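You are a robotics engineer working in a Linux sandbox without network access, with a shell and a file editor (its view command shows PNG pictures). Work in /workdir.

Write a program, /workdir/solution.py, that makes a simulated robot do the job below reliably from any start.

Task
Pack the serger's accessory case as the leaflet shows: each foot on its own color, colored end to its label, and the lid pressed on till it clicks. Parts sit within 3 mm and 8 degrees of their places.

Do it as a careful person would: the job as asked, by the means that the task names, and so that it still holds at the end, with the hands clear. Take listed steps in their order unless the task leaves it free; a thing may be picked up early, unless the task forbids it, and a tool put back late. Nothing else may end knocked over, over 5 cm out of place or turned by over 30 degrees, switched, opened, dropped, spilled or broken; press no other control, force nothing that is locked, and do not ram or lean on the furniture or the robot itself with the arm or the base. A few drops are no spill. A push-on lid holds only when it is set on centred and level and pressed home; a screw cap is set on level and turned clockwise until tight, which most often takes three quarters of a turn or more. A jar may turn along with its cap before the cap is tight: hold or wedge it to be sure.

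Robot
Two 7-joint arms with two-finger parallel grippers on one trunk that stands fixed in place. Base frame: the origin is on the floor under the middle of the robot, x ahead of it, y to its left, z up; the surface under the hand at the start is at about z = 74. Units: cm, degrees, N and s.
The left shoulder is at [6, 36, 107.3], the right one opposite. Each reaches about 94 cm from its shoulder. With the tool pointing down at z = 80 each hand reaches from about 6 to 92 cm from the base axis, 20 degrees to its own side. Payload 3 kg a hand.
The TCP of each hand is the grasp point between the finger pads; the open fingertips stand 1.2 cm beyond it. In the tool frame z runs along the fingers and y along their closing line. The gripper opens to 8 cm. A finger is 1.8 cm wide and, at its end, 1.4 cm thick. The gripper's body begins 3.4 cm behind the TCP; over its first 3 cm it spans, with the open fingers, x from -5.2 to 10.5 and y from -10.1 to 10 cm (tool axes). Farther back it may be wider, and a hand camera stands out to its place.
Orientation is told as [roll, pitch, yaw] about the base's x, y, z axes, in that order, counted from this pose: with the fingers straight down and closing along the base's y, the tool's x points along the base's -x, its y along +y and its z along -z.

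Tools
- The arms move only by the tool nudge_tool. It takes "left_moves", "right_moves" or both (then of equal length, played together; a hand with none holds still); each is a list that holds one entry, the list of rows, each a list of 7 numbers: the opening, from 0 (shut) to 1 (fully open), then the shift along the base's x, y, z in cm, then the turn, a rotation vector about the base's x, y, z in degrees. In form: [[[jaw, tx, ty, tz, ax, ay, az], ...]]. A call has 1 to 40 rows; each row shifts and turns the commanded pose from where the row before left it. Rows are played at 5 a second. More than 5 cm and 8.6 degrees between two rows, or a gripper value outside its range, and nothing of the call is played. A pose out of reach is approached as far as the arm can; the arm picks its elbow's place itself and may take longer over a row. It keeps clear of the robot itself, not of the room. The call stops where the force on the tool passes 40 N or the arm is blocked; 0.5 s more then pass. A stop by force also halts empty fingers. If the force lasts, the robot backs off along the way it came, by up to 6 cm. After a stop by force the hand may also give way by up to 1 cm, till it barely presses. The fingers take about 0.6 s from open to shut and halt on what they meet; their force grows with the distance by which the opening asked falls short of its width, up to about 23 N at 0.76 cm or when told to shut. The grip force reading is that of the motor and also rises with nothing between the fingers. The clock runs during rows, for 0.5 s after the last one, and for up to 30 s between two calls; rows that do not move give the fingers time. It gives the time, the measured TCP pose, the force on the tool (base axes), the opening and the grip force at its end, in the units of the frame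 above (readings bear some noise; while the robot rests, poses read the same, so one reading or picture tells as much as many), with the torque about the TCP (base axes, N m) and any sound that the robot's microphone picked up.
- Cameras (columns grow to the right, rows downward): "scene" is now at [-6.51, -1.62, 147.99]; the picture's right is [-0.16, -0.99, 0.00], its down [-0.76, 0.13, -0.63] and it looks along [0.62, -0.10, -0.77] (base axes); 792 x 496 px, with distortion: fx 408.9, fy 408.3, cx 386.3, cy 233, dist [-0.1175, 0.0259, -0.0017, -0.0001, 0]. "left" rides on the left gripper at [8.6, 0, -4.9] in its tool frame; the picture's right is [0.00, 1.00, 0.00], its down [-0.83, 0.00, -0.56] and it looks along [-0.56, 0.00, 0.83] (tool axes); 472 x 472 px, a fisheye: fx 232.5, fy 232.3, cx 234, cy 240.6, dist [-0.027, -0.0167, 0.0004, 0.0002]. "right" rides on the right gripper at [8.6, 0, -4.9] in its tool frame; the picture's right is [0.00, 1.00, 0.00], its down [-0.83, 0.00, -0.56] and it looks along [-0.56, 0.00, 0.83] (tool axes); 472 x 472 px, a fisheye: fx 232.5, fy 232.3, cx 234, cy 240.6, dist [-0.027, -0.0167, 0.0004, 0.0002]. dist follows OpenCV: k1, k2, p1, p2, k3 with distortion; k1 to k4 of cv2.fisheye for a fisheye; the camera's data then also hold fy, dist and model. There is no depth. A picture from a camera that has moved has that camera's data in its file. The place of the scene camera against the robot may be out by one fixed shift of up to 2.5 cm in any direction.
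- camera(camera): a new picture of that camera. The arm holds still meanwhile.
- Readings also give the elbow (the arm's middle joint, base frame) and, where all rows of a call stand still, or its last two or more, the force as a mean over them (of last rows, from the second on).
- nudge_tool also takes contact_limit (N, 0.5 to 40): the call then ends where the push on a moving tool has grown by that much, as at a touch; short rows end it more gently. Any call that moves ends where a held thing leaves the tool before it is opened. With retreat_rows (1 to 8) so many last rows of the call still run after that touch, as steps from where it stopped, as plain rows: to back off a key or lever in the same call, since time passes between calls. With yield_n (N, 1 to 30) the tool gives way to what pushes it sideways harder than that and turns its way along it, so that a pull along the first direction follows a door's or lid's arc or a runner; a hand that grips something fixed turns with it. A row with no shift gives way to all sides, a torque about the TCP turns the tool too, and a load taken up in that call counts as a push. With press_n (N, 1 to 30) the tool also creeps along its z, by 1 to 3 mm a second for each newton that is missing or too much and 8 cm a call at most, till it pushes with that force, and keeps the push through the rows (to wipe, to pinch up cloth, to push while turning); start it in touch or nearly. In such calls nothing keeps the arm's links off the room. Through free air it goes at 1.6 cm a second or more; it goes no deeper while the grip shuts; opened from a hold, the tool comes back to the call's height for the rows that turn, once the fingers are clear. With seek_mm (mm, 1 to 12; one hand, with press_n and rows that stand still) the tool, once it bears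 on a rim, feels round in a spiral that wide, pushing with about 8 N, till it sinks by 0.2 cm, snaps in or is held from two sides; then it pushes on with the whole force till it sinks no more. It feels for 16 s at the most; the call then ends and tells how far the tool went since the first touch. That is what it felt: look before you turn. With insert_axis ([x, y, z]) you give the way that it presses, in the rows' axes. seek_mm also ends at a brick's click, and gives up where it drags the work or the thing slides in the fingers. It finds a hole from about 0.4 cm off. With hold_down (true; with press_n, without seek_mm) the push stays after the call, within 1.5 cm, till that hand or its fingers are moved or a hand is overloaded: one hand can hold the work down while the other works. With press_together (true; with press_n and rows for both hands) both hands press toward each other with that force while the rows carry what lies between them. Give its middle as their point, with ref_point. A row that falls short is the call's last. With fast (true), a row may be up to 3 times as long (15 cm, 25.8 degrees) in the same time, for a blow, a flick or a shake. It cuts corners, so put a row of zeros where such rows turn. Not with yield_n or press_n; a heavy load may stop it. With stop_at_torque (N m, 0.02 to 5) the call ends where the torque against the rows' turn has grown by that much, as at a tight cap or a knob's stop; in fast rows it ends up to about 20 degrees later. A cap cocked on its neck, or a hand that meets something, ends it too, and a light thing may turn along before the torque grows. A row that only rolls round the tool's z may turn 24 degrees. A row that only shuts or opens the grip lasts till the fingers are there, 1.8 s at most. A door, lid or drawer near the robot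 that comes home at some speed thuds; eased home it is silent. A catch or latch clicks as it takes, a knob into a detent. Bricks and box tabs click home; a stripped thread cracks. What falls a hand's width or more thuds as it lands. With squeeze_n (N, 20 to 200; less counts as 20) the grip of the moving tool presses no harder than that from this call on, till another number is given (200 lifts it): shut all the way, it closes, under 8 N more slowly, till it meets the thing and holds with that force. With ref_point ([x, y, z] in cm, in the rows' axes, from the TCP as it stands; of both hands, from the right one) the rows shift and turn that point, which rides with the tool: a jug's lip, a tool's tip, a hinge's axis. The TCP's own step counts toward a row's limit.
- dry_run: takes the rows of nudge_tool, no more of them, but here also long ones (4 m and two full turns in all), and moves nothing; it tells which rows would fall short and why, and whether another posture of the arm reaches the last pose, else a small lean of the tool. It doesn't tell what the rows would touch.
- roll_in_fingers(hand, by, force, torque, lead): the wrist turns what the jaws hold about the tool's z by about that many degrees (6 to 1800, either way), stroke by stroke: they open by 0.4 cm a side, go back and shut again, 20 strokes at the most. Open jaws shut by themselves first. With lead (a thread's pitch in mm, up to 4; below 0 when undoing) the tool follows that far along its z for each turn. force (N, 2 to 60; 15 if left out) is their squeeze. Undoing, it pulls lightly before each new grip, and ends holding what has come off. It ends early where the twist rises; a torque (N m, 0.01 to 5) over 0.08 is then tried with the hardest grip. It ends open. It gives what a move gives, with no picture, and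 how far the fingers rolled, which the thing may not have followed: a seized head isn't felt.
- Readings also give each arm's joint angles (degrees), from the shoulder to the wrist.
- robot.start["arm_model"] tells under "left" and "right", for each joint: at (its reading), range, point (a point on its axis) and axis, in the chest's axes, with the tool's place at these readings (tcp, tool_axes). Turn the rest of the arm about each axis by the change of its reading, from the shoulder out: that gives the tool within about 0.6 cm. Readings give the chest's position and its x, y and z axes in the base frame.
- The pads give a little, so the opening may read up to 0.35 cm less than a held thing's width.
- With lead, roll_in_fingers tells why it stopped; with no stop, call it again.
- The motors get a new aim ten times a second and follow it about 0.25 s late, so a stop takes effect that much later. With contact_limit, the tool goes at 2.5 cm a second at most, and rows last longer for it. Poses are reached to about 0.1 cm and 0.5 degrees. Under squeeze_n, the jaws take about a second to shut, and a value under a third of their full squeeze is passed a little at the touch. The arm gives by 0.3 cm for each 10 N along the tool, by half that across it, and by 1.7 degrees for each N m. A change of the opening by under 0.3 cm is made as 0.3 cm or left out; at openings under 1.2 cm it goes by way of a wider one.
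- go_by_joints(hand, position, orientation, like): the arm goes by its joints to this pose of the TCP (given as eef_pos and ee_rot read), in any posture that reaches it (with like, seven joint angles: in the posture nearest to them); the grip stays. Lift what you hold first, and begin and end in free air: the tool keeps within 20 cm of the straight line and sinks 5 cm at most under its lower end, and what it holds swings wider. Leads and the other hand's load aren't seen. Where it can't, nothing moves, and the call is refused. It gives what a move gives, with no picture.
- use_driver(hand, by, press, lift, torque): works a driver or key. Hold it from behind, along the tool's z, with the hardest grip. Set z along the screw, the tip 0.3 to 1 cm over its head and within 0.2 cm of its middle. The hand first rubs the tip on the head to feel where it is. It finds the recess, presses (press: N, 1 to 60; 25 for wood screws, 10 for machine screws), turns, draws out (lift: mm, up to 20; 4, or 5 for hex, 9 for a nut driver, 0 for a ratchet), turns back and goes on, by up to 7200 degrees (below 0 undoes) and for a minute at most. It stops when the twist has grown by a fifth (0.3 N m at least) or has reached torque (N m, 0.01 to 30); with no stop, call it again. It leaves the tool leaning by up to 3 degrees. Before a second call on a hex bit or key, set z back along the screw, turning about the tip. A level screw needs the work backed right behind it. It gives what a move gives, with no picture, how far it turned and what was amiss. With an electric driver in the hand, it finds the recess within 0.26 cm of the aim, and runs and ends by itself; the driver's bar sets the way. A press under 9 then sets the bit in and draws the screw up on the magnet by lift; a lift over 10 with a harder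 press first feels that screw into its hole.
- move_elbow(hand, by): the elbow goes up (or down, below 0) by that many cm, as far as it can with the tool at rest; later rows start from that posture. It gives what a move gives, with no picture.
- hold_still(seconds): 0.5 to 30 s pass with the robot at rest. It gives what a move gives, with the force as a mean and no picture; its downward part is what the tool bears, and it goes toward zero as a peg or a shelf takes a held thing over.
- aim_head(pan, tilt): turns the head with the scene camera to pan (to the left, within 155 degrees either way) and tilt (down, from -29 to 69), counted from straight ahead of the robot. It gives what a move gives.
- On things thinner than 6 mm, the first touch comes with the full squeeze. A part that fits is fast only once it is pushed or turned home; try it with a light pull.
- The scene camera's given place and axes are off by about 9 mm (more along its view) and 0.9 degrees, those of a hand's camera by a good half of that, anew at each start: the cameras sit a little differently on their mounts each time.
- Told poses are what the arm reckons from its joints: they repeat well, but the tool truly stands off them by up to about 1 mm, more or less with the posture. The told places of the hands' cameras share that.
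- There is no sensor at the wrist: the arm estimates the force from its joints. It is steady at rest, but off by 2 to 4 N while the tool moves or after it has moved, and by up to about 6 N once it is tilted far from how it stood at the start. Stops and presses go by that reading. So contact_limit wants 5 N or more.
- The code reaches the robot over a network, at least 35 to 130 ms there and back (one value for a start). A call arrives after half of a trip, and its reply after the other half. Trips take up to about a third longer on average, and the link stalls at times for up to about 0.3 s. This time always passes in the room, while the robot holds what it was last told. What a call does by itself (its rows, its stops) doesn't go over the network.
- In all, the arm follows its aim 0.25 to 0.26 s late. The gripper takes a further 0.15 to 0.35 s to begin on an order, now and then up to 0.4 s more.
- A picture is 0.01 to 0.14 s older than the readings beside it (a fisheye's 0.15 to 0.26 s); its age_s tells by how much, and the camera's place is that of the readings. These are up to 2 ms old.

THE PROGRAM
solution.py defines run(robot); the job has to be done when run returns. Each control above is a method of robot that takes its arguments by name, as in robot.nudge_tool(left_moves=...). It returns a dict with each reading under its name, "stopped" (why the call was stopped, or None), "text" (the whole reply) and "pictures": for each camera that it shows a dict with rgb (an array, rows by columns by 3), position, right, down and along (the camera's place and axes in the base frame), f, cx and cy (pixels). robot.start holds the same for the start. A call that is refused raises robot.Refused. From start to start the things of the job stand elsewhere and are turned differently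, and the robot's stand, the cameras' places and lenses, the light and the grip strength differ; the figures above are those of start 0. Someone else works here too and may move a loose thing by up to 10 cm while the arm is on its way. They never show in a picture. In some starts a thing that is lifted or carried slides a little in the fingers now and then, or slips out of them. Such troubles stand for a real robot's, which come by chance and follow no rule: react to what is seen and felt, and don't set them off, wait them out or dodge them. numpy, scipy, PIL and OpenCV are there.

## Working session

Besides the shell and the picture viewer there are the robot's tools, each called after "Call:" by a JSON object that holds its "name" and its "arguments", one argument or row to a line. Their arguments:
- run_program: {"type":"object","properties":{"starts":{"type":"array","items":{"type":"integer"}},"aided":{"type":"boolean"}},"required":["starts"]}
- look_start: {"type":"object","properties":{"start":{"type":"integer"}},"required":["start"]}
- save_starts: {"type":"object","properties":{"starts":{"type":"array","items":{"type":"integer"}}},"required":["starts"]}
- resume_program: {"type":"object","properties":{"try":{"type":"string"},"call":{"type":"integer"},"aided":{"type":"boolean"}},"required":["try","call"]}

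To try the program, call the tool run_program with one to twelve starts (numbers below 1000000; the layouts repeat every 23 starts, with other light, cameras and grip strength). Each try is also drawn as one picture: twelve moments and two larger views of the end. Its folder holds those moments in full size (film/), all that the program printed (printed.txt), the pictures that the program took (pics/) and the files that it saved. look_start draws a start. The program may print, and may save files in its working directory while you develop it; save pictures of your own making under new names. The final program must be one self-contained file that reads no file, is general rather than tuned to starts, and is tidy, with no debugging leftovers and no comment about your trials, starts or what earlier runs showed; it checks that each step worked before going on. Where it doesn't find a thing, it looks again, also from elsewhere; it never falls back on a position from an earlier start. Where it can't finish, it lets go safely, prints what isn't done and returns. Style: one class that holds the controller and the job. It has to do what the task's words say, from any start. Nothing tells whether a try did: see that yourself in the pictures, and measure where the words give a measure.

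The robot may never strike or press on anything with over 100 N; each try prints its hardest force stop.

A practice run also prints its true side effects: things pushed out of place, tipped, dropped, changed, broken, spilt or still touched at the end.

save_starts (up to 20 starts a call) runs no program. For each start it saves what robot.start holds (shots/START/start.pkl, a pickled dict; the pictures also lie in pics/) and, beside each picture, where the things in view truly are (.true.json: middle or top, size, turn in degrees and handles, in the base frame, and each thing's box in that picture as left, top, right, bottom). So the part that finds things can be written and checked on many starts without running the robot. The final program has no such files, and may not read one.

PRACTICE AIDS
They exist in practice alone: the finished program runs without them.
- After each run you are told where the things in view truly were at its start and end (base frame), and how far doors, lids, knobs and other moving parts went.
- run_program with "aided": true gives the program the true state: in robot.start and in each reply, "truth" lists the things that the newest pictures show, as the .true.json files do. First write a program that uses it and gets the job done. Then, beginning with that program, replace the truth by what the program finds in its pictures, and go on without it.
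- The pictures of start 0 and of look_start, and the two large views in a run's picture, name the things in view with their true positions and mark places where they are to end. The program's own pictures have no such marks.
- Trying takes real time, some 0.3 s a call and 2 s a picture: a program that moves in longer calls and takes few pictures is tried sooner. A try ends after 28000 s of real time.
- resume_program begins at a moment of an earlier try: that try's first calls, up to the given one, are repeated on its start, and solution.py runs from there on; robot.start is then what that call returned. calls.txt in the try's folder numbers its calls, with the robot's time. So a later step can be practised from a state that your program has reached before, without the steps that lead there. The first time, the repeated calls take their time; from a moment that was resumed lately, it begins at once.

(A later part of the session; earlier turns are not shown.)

```bash
cd /workdir && cat src/e_packer.py
```

```text
# ----------------------------------------------------------------------------------------------- the job

ATTEMPTS = 12
ROUNDS = 3
USUAL_POSTURE = [0, -25, 0, 150, 0, 53, 0]
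# Roll, pitch and yaw of the views from which a hand's camera is calibrated.
CALIBRATION_VIEWS = [(0, 0, 70), (25, 0, 20), (-22, 0, 20), (0, 22, -40), (0, -18, -80), (0, 0, -140), (0, 0, 0)]
# Places to look at, from the mat's middle, so that all of the work area is seen.
SURVEY = [(15, -30), (-3, -30), (-24, -30), (-24, -8), (15, -8), (15, 14), (15, 38), (-3, 38), (-24, 38), (-24, 14), (-3, 14)]
# Places, along and across a seat, at which a load is tried one after the other.
PROBES = [(0, 0), (0.14, 0), (-0.14, 0), (0, 0.12), (0, -0.12), (0.3, 0), (-0.3, 0),
          (0.14, 0.12), (-0.14, 0.12), (-0.14, -0.12), (0.14, -0.12)]


class Packer:
    """Finds the parts, seats them one by one and presses the lid on. A step that fails raises RuntimeError."""

    def __init__(self, robot):
        self.robot, self.reading, self.hand = robot, robot.start, 'right'
        self.hands = {}
        for hand in SIDES:
            told = view_of(robot.start['pictures'][hand], MOUNT, USUAL_TINT).tool
            self.hands[hand] = Record(mount=MOUNT, tint=USUAL_TINT, opening=8.0, aim=told,
                                      offset=told[:3, 3] - robot.start[hand + '_eef_pos'])
        self.mat = self.case = self.leaflet = self.load = self.trouble = None
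        self.poses, self.packed, self.sounds, self.failures = {}, set(), [], 0
        self.on_side, self.upset = set(), False

    # What is known

    @property
    def arm(self):
        return self.hands[self.hand]

    def tool(self):
        turn = Rotation.from_euler('xyz', self.reading[self.hand + '_ee_rot'], degrees=True).as_rotvec(degrees=True)
        return pose_of(self.reading[self.hand + '_eef_pos'] + self.arm.offset, turn) @ upright(0.0)

    def width(self):
        return self.reading[self.hand + '_grip_width']

    def push(self):
        return self.reading.get(self.hand + '_mean force', self.reading[self.hand + '_wrist_force'])[2]

    def supports(self):
        return [(MAT, self.mat), (CASE_BLOCK, self.case)]

    def seat(self, thing):
        return self.case @ thing.seat

    def case_model(self):
        return case_with(tuple(sorted(self.packed)))

    def loose(self, thing=None):
        """The things that are not packed, except for one of them, each with its pose."""
        return [(THINGS[name], pose) for name, pose in self.poses.items() if THINGS[name] is not thing]

    def placed(self):
        return [(THINGS[name].model, self.seat(THINGS[name])) for name in self.packed]

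    def obstacles(self, thing=None):
        if self.mat is None:
            return []
        leaflet = (LEAFLET_ROW, self.mat) if self.leaflet is None else (LEAFLET, self.leaflet)
        return [*self.supports(), (SURROUNDS, self.mat), leaflet, *self.placed(),
                *[(other.model, pose) for other, pose in self.loose(thing)]]

    def uncluttered(self, view, thing=None):
        """The view without the leaflet and the loose things other than this one."""
        leaflet = [] if self.leaflet is None else [(LEAFLET, self.leaflet)]
        return screened(view, [(other.outline, pose) for other, pose in self.loose(thing)] + leaflet)

    def cleared(self, view, thing):
        """The view without anything that is known and might pass for this thing."""
        view = screened(self.uncluttered(view, thing), self.placed())
        return screened(view, [(CASE_BLOCK, self.case)]) if thing is LID else against_case(view, self.case)

    # Moving

    def rows(self, path):
        shifts, turns = change(np.concatenate([self.arm.aim[None], path[:-1]]), path)
        return {self.hand + '_moves': [np.c_[np.full(len(path), self.arm.opening / 8), shifts, turns].tolist()]}

    def play(self, path, still=0, **options):
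        """Moves along a path and then rests for some rows. Tells whether nothing stopped the hand."""
        path = np.concatenate([path, path[-1:].repeat(still, 0)])
        for start in range(0, len(path), 40):
            self.reading = self.robot.nudge_tool(**self.rows(path[start:start + 40]), **options)
            self.arm.aim = path[:start + 40][-1]
            shift, turn = change(self.arm.aim, self.tool())
            stopped = self.reading['stopped'] or 'out of reach' in self.reading['text'] or norm(shift) > 2.5 or norm(turn) > 6
            if stopped:
                self.arm.aim = self.tool()
            if self.reading.get('heard'):
                self.sounds.append(self.reading['heard'])
            if self.load and self.width() < 0.4:
                self.poses[self.load.thing.name], self.load = self.tool() @ self.load.held, None
                raise RuntimeError('it slipped from the fingers')
            if stopped:
                return False
        return True

    def glide(self, goal, still=0, **options):
        return self.play(between(self.hand, self.arm.aim, goal), still, **options)

    def rise(self, height):
        self.glide(backed_off(self.arm.aim, height))

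    def travel(self, goal, still=0):
        """Goes round all obstacles to a pose. After a long rest there, the aim is drawn toward what the arm reads."""
        thing = self.load and self.load.thing
        path = route(self.hand, self.arm.aim, goal, self.arm.opening or self.width(), self.load, self.obstacles(thing))
        if path is None or not self.play(path, still):
            raise RuntimeError('the way is blocked')
        if still > 2:
            self.arm.aim = moved(goal, *[0.4 * error for error in change(goal, self.tool())])

    def set_jaws(self, opening):
        self.arm.opening = min(opening, 8)
        self.play(self.arm.aim[None])

    def park(self):
        """Parks the hand and takes the arm back to its usual posture, from which it drifts as the hand goes about."""
        self.travel(upright(0.0, place=PARKING[self.hand]))
        with suppress(self.robot.Refused):
            self.reading = self.robot.go_by_joints(hand=self.hand, position=(self.arm.aim[:3, 3] - self.arm.offset).tolist(),
                                                   orientation=[0, 0, 0], like=USUAL_POSTURE)

    def use(self, hand):
        if hand != self.hand:
            self.park()
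            self.hand = hand

    def can_follow(self, *goals):
        legs = [between(self.hand, a, b) for a, b in zip((self.arm.aim, *goals), goals)]
        try:
            reply = self.robot.dry_run(**self.rows(np.concatenate([leg[(len(leg) - 1) % 5::5] for leg in legs])))
        except self.robot.Refused:
            return False
        return not any(key.endswith('would fall short') for key in reply)

    # Looking

    def picture(self):
        return view_of(self.robot.camera(camera=self.hand)['pictures'][self.hand], self.arm.mount, self.arm.tint)

    def look(self):
        view = self.picture()
        return screened(view if self.mat is None else without_floor(view, self.mat), fingers(view.tool, self.width()))

    def face(self, point, distance, grasp=None):
        """Turns a camera on a point. It does so from a pose like the grasp, if one is given, so that the camera's errors
        cancel when the thing is put down; otherwise with whichever hand has it easier."""
        if not self.load:
            if grasp is None and (norm((point - shoulder(self.hand))[:2]) > 80 or point[1] * SIDES[self.hand] < -12):
                self.use(min(SIDES, key=lambda hand: norm(point - shoulder(hand))))
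            self.arm.opening = 8.0
        like, likeness = (self.arm.aim, 1) if grasp is None else (grasp, 3)
        goal = outlook(self.hand, like, likeness, point, distance + 4 * bool(self.load), self.obstacles())
        if goal is None:
            raise RuntimeError('there is no view of it')
        self.travel(goal, still=1 if distance > 20 else 3)

    def look_at(self, point, distance):
        self.face(point, distance)
        return self.look()

    def look_two_ways(self):
        """Views from where the hand is and, if there is room, from a quarter turn round."""
        views, side = [self.look()], side_view(self.hand, self.arm.aim, self.obstacles())
        if side is not None:
            self.travel(side, still=2)
            views.append(self.look())
        return views

    def get_bearings(self):
        """Finds the case and the mat roughly, from high up with both hands."""
        self.mat = None
        for forward, height in ((48, 100), (56, 104), (42, 104)):
            views = []
            for hand, side in SIDES.items():
                self.hand = hand
                self.glide(upright(0.0, place=(forward, 21 * side, height)), still=1)
                views.append(self.look())
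            self.case = find_case(CASE, views)
            if self.case is not None:
                self.mat = find_mat(views, self.case[:3, 3])
                self.hand = 'left'
                self.use('right')
                return
        raise RuntimeError('the case is not to be seen')

    def calibrate_camera(self):
        """Finds where the camera of the hand in use sits on it, and its colour cast, from views of the case."""
        views, middle, side = [], carry(self.case, Z * 2), SIDES[self.hand]
        back, up = combinations(range(0, 25, 2), range(0, 9, 2))
        shifts = np.outer(back, unit((shoulder(self.hand) - middle) * (1, 1, 0))) + np.outer(up, Z)
        for roll, pitch, yaw in CALIBRATION_VIEWS:
            tool = upright(heading(middle - shoulder(self.hand)) + yaw * side, pitch, roll * side)
            tools = pose_of(shifts + middle - carry(tool @ MOUNT, Z * 21)) @ tool
            usable = np.isfinite(strain(self.hand, tools, 70)) & (hand_room(tools, 8, self.obstacles()) > 1.5)
            usable &= tools[:, 2, 3] > TABLE_TOP + 9.5
            if usable.any():
                self.travel(tools[np.where(usable, back + up, np.inf).argmin()], still=2)
                views.append(self.look())
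        mount, case = calibrate(views, self.arm.mount, self.case)
        if len(views) < 5 or min(sharpness(CASE, case, view) for view in views) < 0.3:
            raise RuntimeError('the views of the case do not agree')
        self.arm.mount, self.arm.tint, self.case = mount, self.arm.tint + tint_of(views, case), case

    def survey(self):
        """Looks over the work area and notes where the mat, the leaflet and all loose things are."""
        places = carry(self.mat, [(x, y, 1) for x, y in SURVEY])
        views = [self.look_at(place, 24) for place in places[::1 if self.hand == 'right' else -1]]
        self.mat = find_mat(views, self.mat[:3, 3])
        self.leaflet = find_leaflet(views, self.mat)
        self.poses = {}
        for thing in sorted(THINGS.values(), key=lambda thing: -thing.model.high[0]):
            if thing.name not in self.packed:
                self.note(thing, spot(thing, [self.cleared(view, thing) for view in views], self.mat, self.supports()))

    def note(self, thing, sighting):
        """Keeps a sighting if it is convincing, and tells whether it is."""
        convincing = sighting is not None and sighting.worth > thing.least_worth
        if convincing:
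            self.poses[thing.name] = sighting.pose
        return convincing

    def find_case_again(self):
        for distance in (26, 32):
            view = self.look_at(self.case[:3, 3], distance)
            case = find_case(self.case_model(), [view])
            if case is not None and self.refit_case(self.uncluttered(view), case) is not None:
                return
        raise RuntimeError('the case is not to be seen')

    def refit_case(self, view, guess):
        """The case's pose as one view has it, which also becomes its noted place; None if it is not near the guess."""
        case = fit(self.case_model(), guess, [view], (0.5, 0.5, 0.1, 0.4, 0.4, 3), reaches=(10, 7, 5, 3, 2, 2))
        if sharpness(self.case_model(), case, view) < 0.4:
            return None
        self.case = pose_of(np.r_[case[:2, 3], self.case[2, 3]], Z * heading(case[:3, 0]))
        return case

    def take_stock(self):
        """After a failed step, makes sure of the case's place, and now and then of everything else."""
        if self.upset:
            self.find_case_again()
            if self.failures % 3 == 2:
                self.survey()
            self.upset = False

    def hunt(self, thing):
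        """Finds a thing again: first round where it last was, then everywhere. A part that is nowhere to be seen can
        only be in its own pocket, where its colour does not stand out."""
        last = self.poses.pop(thing.name, None)
        if last is not None:
            view = self.look_at(np.r_[last[:2, 3], TABLE_TOP + 1.5], 24)
            if self.note(thing, spot(thing, [self.cleared(view, thing)], self.mat, self.supports())):
                return
        self.find_case_again()
        self.survey()
        if thing.name not in self.poses:
            if thing is LID:
                raise RuntimeError('the lid is not to be seen')
            self.poses[thing.name] = self.seat(thing)

    def sight(self, thing, views):
        """Notes how a thing lies near its noted place, and tells whether the last view shows it there."""
        views = [self.cleared(view, thing) for view in views]
        mark = carry(self.poses[thing.name], thing.model.skin[thing.model.paint == thing.mark].mean(0))
        near = [place for place, area in patches(views[0], thing.mark, mark[2]) if area > 0.4 and norm(place - mark) < 3.5]
        sighting = locate(altered(thing, rests=[(thing.rests[1][0], 0)]) if thing.name in self.on_side else thing,
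                          near[0] if near else mark, views, self.supports())
        last, _ = support(thing.model, sighting.pose[None], views[-1], evidence_maps(thing.model, views[-1]))
        return last[0] > thing.least_worth / 3 and self.note(thing, sighting)

    def measure_load(self):
        """Measures, in one picture, the case and how the load sits in the fingers. Returns the tool's goal, or None
        if the case has been moved."""
        view, thing = self.picture(), self.load.thing
        loaded = view.tool @ self.load.held
        behind = screened(view, [(thing.outline, loaded), *fingers(view.tool, self.width())])
        case = self.refit_case(self.uncluttered(behind, thing), self.case)
        if case is None:
            return None
        self.load.held = inv(view.tool) @ fit(thing.outline, loaded, [view], (0.01, 0.15, 0.01, 0.05, 0.05, 0.05))
        seat = case @ thing.seat
        return pose_of((*seat[:2, 3], self.case[2, 3] + thing.seat[2, 3]), Z * heading(seat[:3, 0])) @ inv(self.load.held)

    def look_into_case(self):
        """Two views, with their cameras set right by the case that they show."""
        views = self.look_two_ways()
        cases = [self.refit_case(self.uncluttered(view), self.case) for view in views]
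        if any(case is None for case in cases):
            raise RuntimeError('the case has been moved')
        return [altered(view, camera=self.case @ inv(case) @ view.camera) for view, case in zip(views, cases)]

    def check_seat(self, thing, views):
        """Lists a part as packed if it is seen in its seat, else notes how it seems to lie. Returns what was found."""
        found = fit_at_seat(thing, self.seat(thing), views)
        if found.seated:
            self.packed.add(thing.name)
            self.poses.pop(thing.name, None)
        else:
            self.packed.discard(thing.name)
            self.poses[thing.name] = found.pose
        return found

    def look_at_seat(self, thing):
        self.face(middle_of(thing.model, self.seat(thing)), 15)
        return self.check_seat(thing, self.look_into_case())

    def inspect(self):
        """Looks into both halves of the case, and more closely at any packed part that does not seem seated."""
        self.take_stock()
        for x in (-6, 6):
            self.face(carry(self.case, (x, 0, 2)), 15)
            views = self.look_into_case()
            for thing in PARTS:
                if thing.name in self.packed and thing.seat[0, 3] * x > 0 and not self.check_seat(thing, views).seated:
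                    self.look_at_seat(thing)
        return True

    # Handling

    def choose_plan(self, thing):
        """The best plan that the arm can follow, or None. Its hand is taken into use."""
        for plan in plans(thing, self.poses[thing.name], self.seat(thing), self.supports(), self.obstacles(thing),
                          self.hand, self.arm.aim, self.failures):
            self.use(plan.hand)
            above = backed_off(plan.grasp, APPROACH)
            if self.can_follow(above, plan.grasp, above, moved(plan.goal, thing.hover * Z), plan.goal):
                return plan
        return None

    def hover(self, plan, still=0):
        if plan is None:
            raise RuntimeError('there is no way to grip it')
        self.arm.opening = plan.opening
        self.travel(backed_off(plan.grasp, APPROACH), still)
        return plan

    def approach(self, thing):
        """Brings a hand over the thing, looking thrice on the way. Returns the plan, or None if it must begin anew."""
        plan = self.choose_plan(thing)
        self.face(carry(self.poses[thing.name], Z * thing.grip_height), 15, plan and plan.grasp)
        views, hand = self.look_two_ways(), self.hand
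        for last in (False, True):
            if not self.sight(thing, views):
                return self.hunt(thing)
            plan = self.choose_plan(thing)
            if self.hand != hand:
                return None
            self.hover(plan, still=0 if last else 3)
            if not last:
                views.append(self.look())
        return plan

    def pick(self, plan):
        if not self.glide(plan.grasp, still=3, contact_limit=10):
            raise RuntimeError('the fingers met something')
        thing, held = plan.thing, inv(self.tool()) @ plan.grasp @ plan.held
        held[:3, :3], held[1, 3] = plan.held[:3, :3], plan.held[1, 3]
        self.set_jaws(0)
        missed = self.width() < 0.6 or plan.direct and abs(self.width() - plan.width) > 0.45
        if plan.direct and not missed and not thing.upright_widths[0] < self.width() < thing.upright_widths[1]:
            self.on_side.add(thing.name)
        elif not missed:
            self.load = Record(thing=thing, held=held, origin=plan.grasp)
            self.on_side.discard(thing.name)
            return self.rise(APPROACH)
        self.set_jaws(plan.opening)
        raise RuntimeError('it does not sit in the fingers as it should')

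    def let_go(self, play):
        self.poses[self.load.thing.name], self.load = self.tool() @ self.load.held, None
        self.set_jaws(self.width() + play)
        self.rise(APPROACH)

    def set_down(self, goal):
        self.travel(moved(goal, self.load.thing.hover * Z))
        self.glide(goal, contact_limit=8)
        self.let_go(1.5)

    def unload(self):
        """Puts the load down on a free place; failing that, where it came from; failing that, right below the hand."""
        thing = self.load.thing
        free = resting_place(self.hand, thing, self.load.held, min(self.width() + 1.5, 8), self.arm.aim[:3, 3],
                             self.seat(thing), self.supports(), self.obstacles(thing))
        for goal in (free, self.load.origin):
            if self.load and goal is not None:
                with suppress(RuntimeError):
                    self.set_down(goal)
        if self.load:
            self.glide(moved(self.arm.aim, (TABLE_TOP + 1.5 - self.arm.aim[2, 3]) * Z), contact_limit=8)
            self.let_go(1.5)

    def slide(self, plan):
        if not self.glide(moved(plan.grasp, 0.4 * Z), contact_limit=10):
            raise RuntimeError('the fingers met something')
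        self.press(plan.grasp, -0.2)
        self.glide(moved(plan.goal, -0.2 * Z), contact_limit=15)
        self.poses[plan.thing.name] = self.tool() @ inv(plan.grasp) @ self.poses[plan.thing.name]
        self.rise(APPROACH)

    def press(self, goal, height):
        """Slowly takes the aim to a height over the goal. Returns the height at which the tool stays."""
        heights = np.linspace(self.arm.aim[2, 3] - goal[2, 3], height, 5)[1:]
        self.play(moved(goal, np.outer(heights, Z)), still=2)
        return self.tool()[2, 3] - goal[2, 3]

    def bring_over_seat(self):
        """Carries the load over its seat and returns the tool's pose for seating it."""
        thing = self.load.thing
        for _ in range(3):
            self.travel(moved(self.seat(thing) @ inv(self.load.held), thing.hover * Z), still=3)
            goal = self.measure_load()
            if goal is None:
                self.find_case_again()
            elif norm((goal - self.arm.aim)[:2, 3]) < 1:
                return goal
        raise RuntimeError('its place is not to be made out')

    def lower_into_seat(self, goal):
        """Tries the places round the goal till the load goes home. Returns the tool's pose there."""
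        for offset in PROBES:
            trial = moved(goal, (goal @ self.load.held)[:3, :2] @ offset)
            above = moved(trial, (self.load.thing.depth + 0.5) * Z)
            if not self.glide(above, still=2, contact_limit=10):
                break
            if self.press_home(trial):
                return trial
            self.glide(above)
        raise RuntimeError('it does not go into its place')

    def press_home(self, goal):
        """Feels lightly whether the load enters its seat. If so, presses it to the floor, and the lid on till it clicks.
        Tells whether it went home."""
        depth, self.sounds = self.load.thing.depth, []
        down = self.press(goal, 0.4 * depth) < depth - 0.2 and self.press(goal, -0.35) < 0.4 * depth
        if self.load.thing is not LID:
            return down
        while down and not self.sounds and self.push() < 33 and self.arm.aim[2, 3] > goal[2, 3] - 2.2:
            self.press(goal, self.arm.aim[2, 3] - goal[2, 3] - 0.2)
        return bool(self.sounds)

    def reach_for(self, thing):
        """Brings a hand over a thing that is not yet packed. Returns the plan, or None if that has to begin anew."""
        if thing.name not in self.poses:
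            return self.hunt(thing)
        away = middle_of(thing.model, self.poses[thing.name]) - middle_of(thing.model, self.seat(thing))
        if thing is not LID and norm(away) < 1.3:
            found = self.look_at_seat(thing)
            if found.seated:
                return None
            if found.distinct:
                return self.hover(self.choose_plan(thing))
        return self.approach(thing)

    def put_in(self, thing):
        goal = self.lower_into_seat(self.bring_over_seat())
        self.press(goal, self.tool()[2, 3] - goal[2, 3] - 0.05)
        self.let_go(1.5 if thing is LID else 0.55)
        self.set_jaws(8)
        if thing is LID:
            self.packed.add(thing.name)
        else:
            self.check_seat(thing, self.look_into_case())

    def attempt(self, thing):
        """One go at seating a thing, or at putting it where the next go can. Tells whether it is seated."""
        self.take_stock()
        plan = self.reach_for(thing)
        if plan and plan.held is None:
            self.slide(plan)
        elif plan and plan.direct:
            self.pick(plan)
            self.put_in(thing)
        elif plan:
            self.pick(plan)
            self.set_down(plan.goal)
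            self.failures = 0
        return thing.name in self.packed

    # The job

    def get_clear(self):
        """Gets the hand up and empty, however a failed step has left it."""
        lacking = CRUISE + 2 * bool(self.load) - self.arm.aim[2, 3]
        if lacking > 1:
            self.rise(lacking)
        if self.load:
            self.unload()

    def persist(self, step, *arguments):
        """Repeats a step till it tells that it is done or the attempts are used up. Tells whether it is done."""
        self.failures = 0
        for _ in range(ATTEMPTS):
            try:
                self.get_clear()
                if step(*arguments):
                    return True
            except (RuntimeError, self.robot.Refused) as trouble:
                self.trouble, self.failures, self.upset = trouble, self.failures + 1, True
        return False

    def set_up(self):
        self.get_bearings()
        self.calibrate_camera()
        self.use('left')
        self.calibrate_camera()
        self.survey()
        self.upset = False
        return True

    def pack(self):
        """Seats the parts in the leaflet's order and, once all are seen in their places, the lid."""
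        for _ in range(ROUNDS):
            for thing in PARTS:
                if thing.name not in self.packed:
                    self.persist(self.attempt, thing)
            if self.persist(self.inspect) and len(self.packed) == len(PARTS) and self.persist(self.attempt, LID):
                return

    def withdraw(self):
        self.park()
        return True

    def do_job(self):
        if self.persist(self.set_up):
            self.pack()
        self.persist(self.withdraw)
        missing = [name for name in THINGS if name not in self.packed]
        print(f'Not done: {", ".join(missing)} (last trouble: {self.trouble}).' if missing else 'The case is packed and shut.')


def run(robot):
    Packer(robot).do_job()
```

```bash
cd /workdir && cat src/a_geometry.py src/b_models.py
```

```text
"""Packs the serger's accessory case and presses its lid on.

Everything is found in the hand cameras' pictures. Lengths are in cm, angles in degrees, and a pose is a
4 x 4 matrix in the base frame.
"""
from contextlib import suppress
from functools import lru_cache
from itertools import islice, product
from types import SimpleNamespace as Record

import cv2
import numpy as np
from numpy.linalg import inv, norm
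from scipy.spatial import ConvexHull
from scipy.spatial.transform import Rotation

# ---------------------------------------------------------------------------------------------- geometry

X, Y, Z = np.eye(3)


def unit(vector):
    return vector / (norm(vector, axis=-1, keepdims=True) + 1e-12)


def altered(record, **changes):
    return Record(**{**vars(record), **changes})


def pose_of(place=(0, 0, 0), turn=(0, 0, 0)):
    """Poses from places and rotation vectors; either may be a stack."""
    place, turn = np.broadcast_arrays(np.asarray(place, float), np.asarray(turn, float))
    pose = np.zeros(place.shape[:-1] + (4, 4))
    pose[..., :3, :3] = Rotation.from_rotvec(turn.copy(), degrees=True).as_matrix()
    pose[..., :3, 3], pose[..., 3, 3] = place, 1
    return pose


def pose_from_axes(x, y, z, place):
    return np.vstack([np.column_stack([x, y, z, place]), [0, 0, 0, 1]])


def moved(pose, shift=(0, 0, 0), turn=(0, 0, 0)):
    """The pose, shifted and turned about its own origin, both in base axes."""
    return pose_of(pose[..., :3, 3] + shift, turn) @ pose_of(-pose[..., :3, 3]) @ pose


def change(old, new):
    """The shift and the turn that take one pose to another."""
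    turn = Rotation.from_matrix(new[..., :3, :3] @ np.swapaxes(old[..., :3, :3], -1, -2))
    return new[..., :3, 3] - old[..., :3, 3], turn.as_rotvec(degrees=True)


def carry(pose, points):
    return np.asarray(points) @ np.swapaxes(pose[..., :3, :3], -1, -2) + (
        pose[:3, 3] if pose.ndim == 2 else pose[:, None, :3, 3])


def heading(vector):
    return np.degrees(np.arctan2(vector[..., 1], vector[..., 0]))


def angle(a, b):
    return np.degrees(np.arccos(np.clip((unit(a) * unit(b)).sum(-1), -1, 1)))


def turn_between(a, b):
    """The shortest turn that takes one direction to another."""
    return unit(np.cross(a, b)) * angle(a, b)[..., None]


def combinations(*choices):
    return np.array(list(product(*choices)), float).T


def box(material, xs, ys, zs):
    """A solid: its material and two rings of corners. A single number is a half width."""
    xs, ys, zs = [(-span, span) if np.isscalar(span) else span for span in (xs, ys, zs)]
    ring = [(xs[0], ys[0]), (xs[1], ys[0]), (xs[1], ys[1]), (xs[0], ys[1])]
    return material, np.array([[(x, y, z) for x, y in ring] for z in zs], float)


def slab(material, *ends):
    """A solid between two level rectangles, each given as (xs, ys, z)."""
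    return material, np.array([box(material, xs, ys, (z, z))[1][0] for xs, ys, z in ends])


def cone(material, axis, centre, span, radii, sides=12):
    turns = np.arange(sides) * 2 * np.pi / sides
    ring = np.outer(np.cos(turns), np.roll(axis, 1)) + np.outer(np.sin(turns), np.roll(axis, 2))
    return material, np.array([centre + axis * end + ring * radius for end, radius in zip(span, radii)])


def shape(*solids, spacing=0.2):
    """A model made of convex solids, with points spread along their edges and over their faces."""
    planes, edges, tangents, skin = [], [], [], []
    for index, (_, rings) in enumerate(solids):
        hull = ConvexHull(rings.reshape(-1, 3))
        planes.append(np.unique(hull.equations.round(5) + 0.0, axis=0))
        for a, b in zip(np.vstack([*rings, rings[0]]), np.vstack([*np.roll(rings, 1, axis=1), rings[1]])):
            count = int(norm(b - a) / spacing + 0.7)
            edges += [a + (b - a) * (i + 0.5) / count for i in range(count)]
            tangents += [unit(b - a)] * count
        for (a, b, c), plane in zip(hull.points[hull.simplices], hull.equations):
            area = norm(np.cross(b - a, c - a)) / 2
            count = int(area / (1.6 * spacing) ** 2) + 1
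            shares = (np.outer(np.arange(count), (0.7549, 0.5698)) + 1 / 3) % 1
            shares = np.where(shares.sum(1, keepdims=True) > 1, 1 - shares, shares)
            skin += [(*point, *plane[:3] * area / count, index) for point in a + shares @ [b - a, c - a]]
    single = np.unique(np.round(np.array(edges) / 0.05 + 0.013), axis=0, return_index=True)[1]
    counts = [len(faces) for faces in planes]
    corners, skin = np.vstack([rings.reshape(-1, 3) for _, rings in solids]), np.array(skin)
    model = Record(solids=solids, planes=np.vstack(planes), first=np.cumsum([0] + counts[:-1]),
                   owner=np.repeat(range(len(solids)), counts), materials=np.array([m for m, _ in solids]),
                   edges=np.array(edges)[single], tangents=np.array(tangents)[single], corners=corners,
                   low=corners.min(0), high=corners.max(0), exposure={})
    outside = clearance(model, np.eye(4), skin[:, :3] + 0.005 * unit(skin[:, 3:6])) > 0
    skin = skin[outside]
    model.skin, model.facets, model.paint = skin[:, :3], skin[:, 3:6], model.materials[skin[:, 6].astype(int)]
    return model


def middle_of(model, pose):
    return carry(pose, (model.low + model.high) / 2)


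def cast(model, pose, eyes, rays):
    """For each ray from its eye: how far it goes to the model (inf if it misses), and the face it meets."""
    normals = model.planes[:, :3] @ pose[:3, :3].T
    slope = normals @ rays.T + 1e-12
    reach = -(normals @ np.atleast_2d(eyes - pose[:3, 3]).T + model.planes[:, 3:]) / slope
    entering = np.where(slope < 0, reach, -np.inf)
    enter = np.maximum.reduceat(entering, model.first)
    leave = np.minimum.reduceat(np.where(slope > 0, reach, np.inf), model.first)
    enter[(enter > leave) | (enter < 0)] = np.inf
    return enter.min(0), np.where(model.owner[:, None] == enter.argmin(0), entering, -np.inf).argmax(0)


def clearance(model, pose, points):
    """How far points lie outside the model, face by face (below 0 inside it)."""
    heights = carry(inv(pose), points) @ model.planes[:, :3].T + model.planes[:, 3]
    return np.maximum.reduceat(heights, model.first, axis=-1).min(-1)


def exposed(model, direction):
    """Which of the model's face points can be seen from a direction in its own axes."""
    if direction not in model.exposure:
        way = unit(np.array(direction, float))
        model.exposure[direction] = cast(model, np.eye(4), model.skin + 200 * way, -way[None])[0] > 199.8
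    return model.exposure[direction]


def ground_under(supports, points):
    """The height of the table, or of the highest support, under each point."""
    heights = np.full(points.shape[:-1], TABLE_TOP)
    for model, pose in supports:
        over = (abs(carry(inv(pose), points)[..., :2]) < model.high[:2]).all(-1)
        heights[over] = np.maximum(heights[over], pose[2, 3] + model.high[2])
    return heights


def settled(model, poses, supports):
    """The poses, raised or lowered till the model touches what is under it."""
    points = carry(poses, model.edges[::3])
    gaps = (points[..., 2] - ground_under(supports, points)).min(-1)
    return moved(poses, np.multiply.outer(max(model.low[2], 0) - gaps, Z))

# ------------------------------------------------------------------------------------------------ models

TABLE_TOP = 74.0
MAT = shape(box('mat', 15, 38, (0, 0.9)), spacing=1.0)
FOOT_COLOURS = ['red', 'blue', 'yellow', 'green', 'purple', 'orange']
FOOT_PLACES = dict(zip(FOOT_COLOURS, np.linspace(-9.5, 9.5, 6)))
RECESSES = [((-10.6, -5.9), (0.55, 3.15)), ((-5.9, -3.7), (1.16, 2.54)), ((-1.19, 4.81), (0.95, 2.75)),
            ((7.48, 9.58), (0.8, 2.9)), ((-10.6, -3.6), (4.65, 6.05)), ((-3.6, -0.8), (4.35, 6.35)),
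            ((2.53, 8.13), (4.65, 6.05)), ((8.13, 9.53), (4.05, 6.65))]
CASE = shape(box('wood', 12.35, 7.77, (0, 1.2)), box('wood', 11.8, 7.2, (1.2, 1.99)),
             *[box('felt', xs, ys, (1.99, 2)) for xs, ys in RECESSES],
             *[box(colour, (x - 1, x + 1), (-5.27, -0.67), (1.99, 2)) for colour, x in FOOT_PLACES.items()],
             *[box('white', (x - 1.71, x + 1.71), (-6.78, -5.56), (1.99, 2)) for x in FOOT_PLACES.values()], spacing=0.4)


def foot(colour, top, trim):
    """A presser foot along x: a steel sole, the coloured block at -x and two walls that end in steel."""
    solids = [box('steel', 2.18, 0.87, (0.05, 0.22)), box(colour, (-2.09, -0.35), 0.87, (0.22, top))]
    for side in (-1, 1):
        solids += [box(colour, (-0.35, 0.85), (0.61 * side, 0.89 * side), (0.22, 1.04)),
                   box('steel', (0.85, 2.07), (0.57 * side, 0.83 * side), (0.22, 1.19))]
    trims = {'wheel': [cone('steel', Z, X * -1.27, (top, top + 0.32), (0.48, 0.48))],
             'roller': [box('steel', (-1.45, -1.0), 0.65, (top, top + 0.16))],
             'wires': [box('steel', (-1.87, -0.47), ys, (top, top + 0.07)) for ys in ((-0.33, -0.23), (0.23, 0.33))]}
    return shape(*solids, *trims[trim])


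def part(name, model, mark, seat, turn=0, **special):
    """A part with the material that marks it and its pose in the case. Its grips are places along it, best first; its
    rests are the rolls at which it can lie, each with the doubt about it; its spins are turns that leave it alike.
    Where a part on its side looks much the same, the jaws' reading tells the two apart."""
    usual = Record(name=name, model=model, outline=model, mark=mark, seat=pose_of(seat, Z * turn),
                   depth=0.5, hover=3.2, grips=(0, 0.3, -0.3), grip_height=0.75, tilt=12, spins=(0,), least_worth=1.5,
                   rests=[(0, 0), (90, 0.3), (-90, 0.3), (180, 1)], upright_widths=(0, 8))
    return altered(usual, **special)


THIMBLE = shape(*[cone('brass', Z, 0, span, radii) for span, radii in [
    ((0, 0.3), (0.98, 0.86)), ((0.3, 1.77), (0.86, 0.75)), ((1.77, 2.08), (0.75, 0.53)), ((2.08, 2.2), (0.53, 0.15))]])
NEEDLE_CASE = shape(box('pink', 2.85, 0.76, (0.08, 1.45)))
OIL = shape(box('cream', (-3.28, 1.08), 1.15, (0.08, 1.65)), box('print', (-2.57, 0.44), 0.8, (1.65, 1.7)),
            cone('red', X, Z * 0.85, (1.08, 1.98), (0.56, 0.56)), cone('red', X, Z * 0.85, (1.98, 3.35), (0.33, 0.17)))
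INSERTER = shape(box('black', (-3.4, 2.22), 0.6, (0, 1.22)), box('black', (2.22, 3.38), 1.17, (0, 1.38)),
                 *[box('dot', (2.66, 2.94), ys, (1.38, 1.4)) for ys in ((-0.54, -0.26), (0.26, 0.54))])
BRUSH = shape(box('white', (-4.8, 2.25), 0.59, (0, 1.21)), box('steel', (2.25, 3.14), 0.72, (0, 1.25)),
              box('black', (3.14, 4.76), 0.84, (0.03, 1.16)))

# In the leaflet's order.
PARTS = [part(name + ' foot', foot(colour, top, trim), colour, (FOOT_PLACES[colour], -2.97, 1.5), 90)
         for name, colour, top, trim in [('piping', 'yellow', 1.34, 'wires'), ('elastic', 'blue', 1.22, 'roller'),
                                         ('blind hem', 'red', 1.18, 'wheel'), ('cording', 'orange', 1.47, 'wires'),
                                         ('ruffle', 'purple', 1.38, 'roller'), ('beading', 'green', 1.3, 'wheel')]] + [
    part('thimble', THIMBLE, 'brass', (8.53, 1.85, 1.5), 90, grips=(0,), spins=range(0, 360, 30), rests=[(0, 0), (96, -0.25)],
         upright_widths=(0, 1.71)),
    part('needle case', NEEDLE_CASE, 'pink', (1.81, 1.85, 1.5), grips=(0, 0.4, -0.4, 1.7, -1.7), spins=(0, 180),
         rests=[(0, 0), (90, 9)], upright_widths=(1.47, 8)),
    part('oil bottle', OIL, 'cream', (-7.15, 1.85, 1.5), grips=(-0.45, -1.2, -2.2)),
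    part('needle inserter', INSERTER, 'black', (6.03, 5.35, 1.5), grips=(0.3, -0.3, 0.8, -1.2, -2.3),
         rests=[(0, 0), (90, 0.3), (-90, 0.3), (180, 0.3)]),
    part('looper brush', BRUSH, 'white', (-5.7, 5.35, 1.5), grips=(0.9, 0.3, -1, -2.4, -3.5, 3.6), rests=[(0, 0), (90, 0.3)])]

FINGER = shape(box('black', 0.9, (0, 1.4), (-0.5, 1.22)), slab('steel', (1.1, (2.0, 3.3), -2.2), (0.9, (0.3, 1.4), -0.5)),
               box('steel', 1.1, (1.6, 3.3), (-3.4, -2.2)), spacing=0.4)
HAND = shape(box('hand', 2.4, 10.1, (-10.5, -3.4)), box('hand', (-5.2, -2.4), 2, (-7.8, -3.8)),
             box('hand', (7.5, 11), 1.5, (-7.8, -4.3)), box('hand', (2.4, 7.5), 1.5, (-9, -7)),
             cone('hand', Z, 0, (-26, -10.5), (4.5, 4.5)), cone('hand', Z, 0, (-16, -12), (10, 10)), spacing=1.3)
KNOB = box('knob', 2.72, 0.75, (3.6, 5.57))
LID = part('lid', shape(box('clear', 12.15, 7.55, (0, 3.6)), KNOB, spacing=0.5), 'knob', (0, 0, 1.2), outline=shape(KNOB),
           depth=0.8, hover=4.2, grips=(0,), grip_height=4.3, tilt=2, spins=(0, 180), least_worth=15, rests=[(0, 0)])
THINGS = {thing.name: thing for thing in [*PARTS, LID]}
CASE_BLOCK = shape(box('wood', 12.35, 7.77, (0, 2)), spacing=1.0)
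LEAFLET = shape(slab('white', ((0, 19.3), 21, 0), ((9.5, 9.8), 21, 26.5)), spacing=1.0)
LEAFLET_FOOT = shape(slab('white', ((0, 0.1), 21, 0), ((1.1, 1.2), 21, 3)), box('bare', (-2.5, 0), 24, (-0.01, 0)),
                     box('bare', (0, 5), (-25, -22), (-0.01, 0)), box('bare', (0, 5), (22, 25), (-0.01, 0)), spacing=0.6)
# Round the mat: the corners of the work area, which begins at the table's edge, what lies beyond it on either side,
# and every place where the leaflet might stand.
WORK_AREA = np.array([(-41.5, -46), (30, 60)])
SURROUNDS = shape(box('bare', 60, (62, 70), (0, 80)), box('bare', 60, (-70, -44), (0, 8)), spacing=10)
LEAFLET_ROW = shape(slab('white', ((17, 37), 45, 0), ((26.5, 27.5), 45, 26.5)), spacing=10)


@lru_cache(maxsize=2)
def case_with(names):
    """The case with these parts in their seats."""
    parts = [(material, carry(THINGS[name].seat, rings)) for name in names for material, rings in THINGS[name].model.solids]
    return shape(*CASE.solids, *parts, spacing=0.4)


def fingers(tool, opening):
    return [(FINGER, tool @ pose_of(turn=Z * turn) @ pose_of(Y * opening / 2)) for turn in (0, 180)]
```

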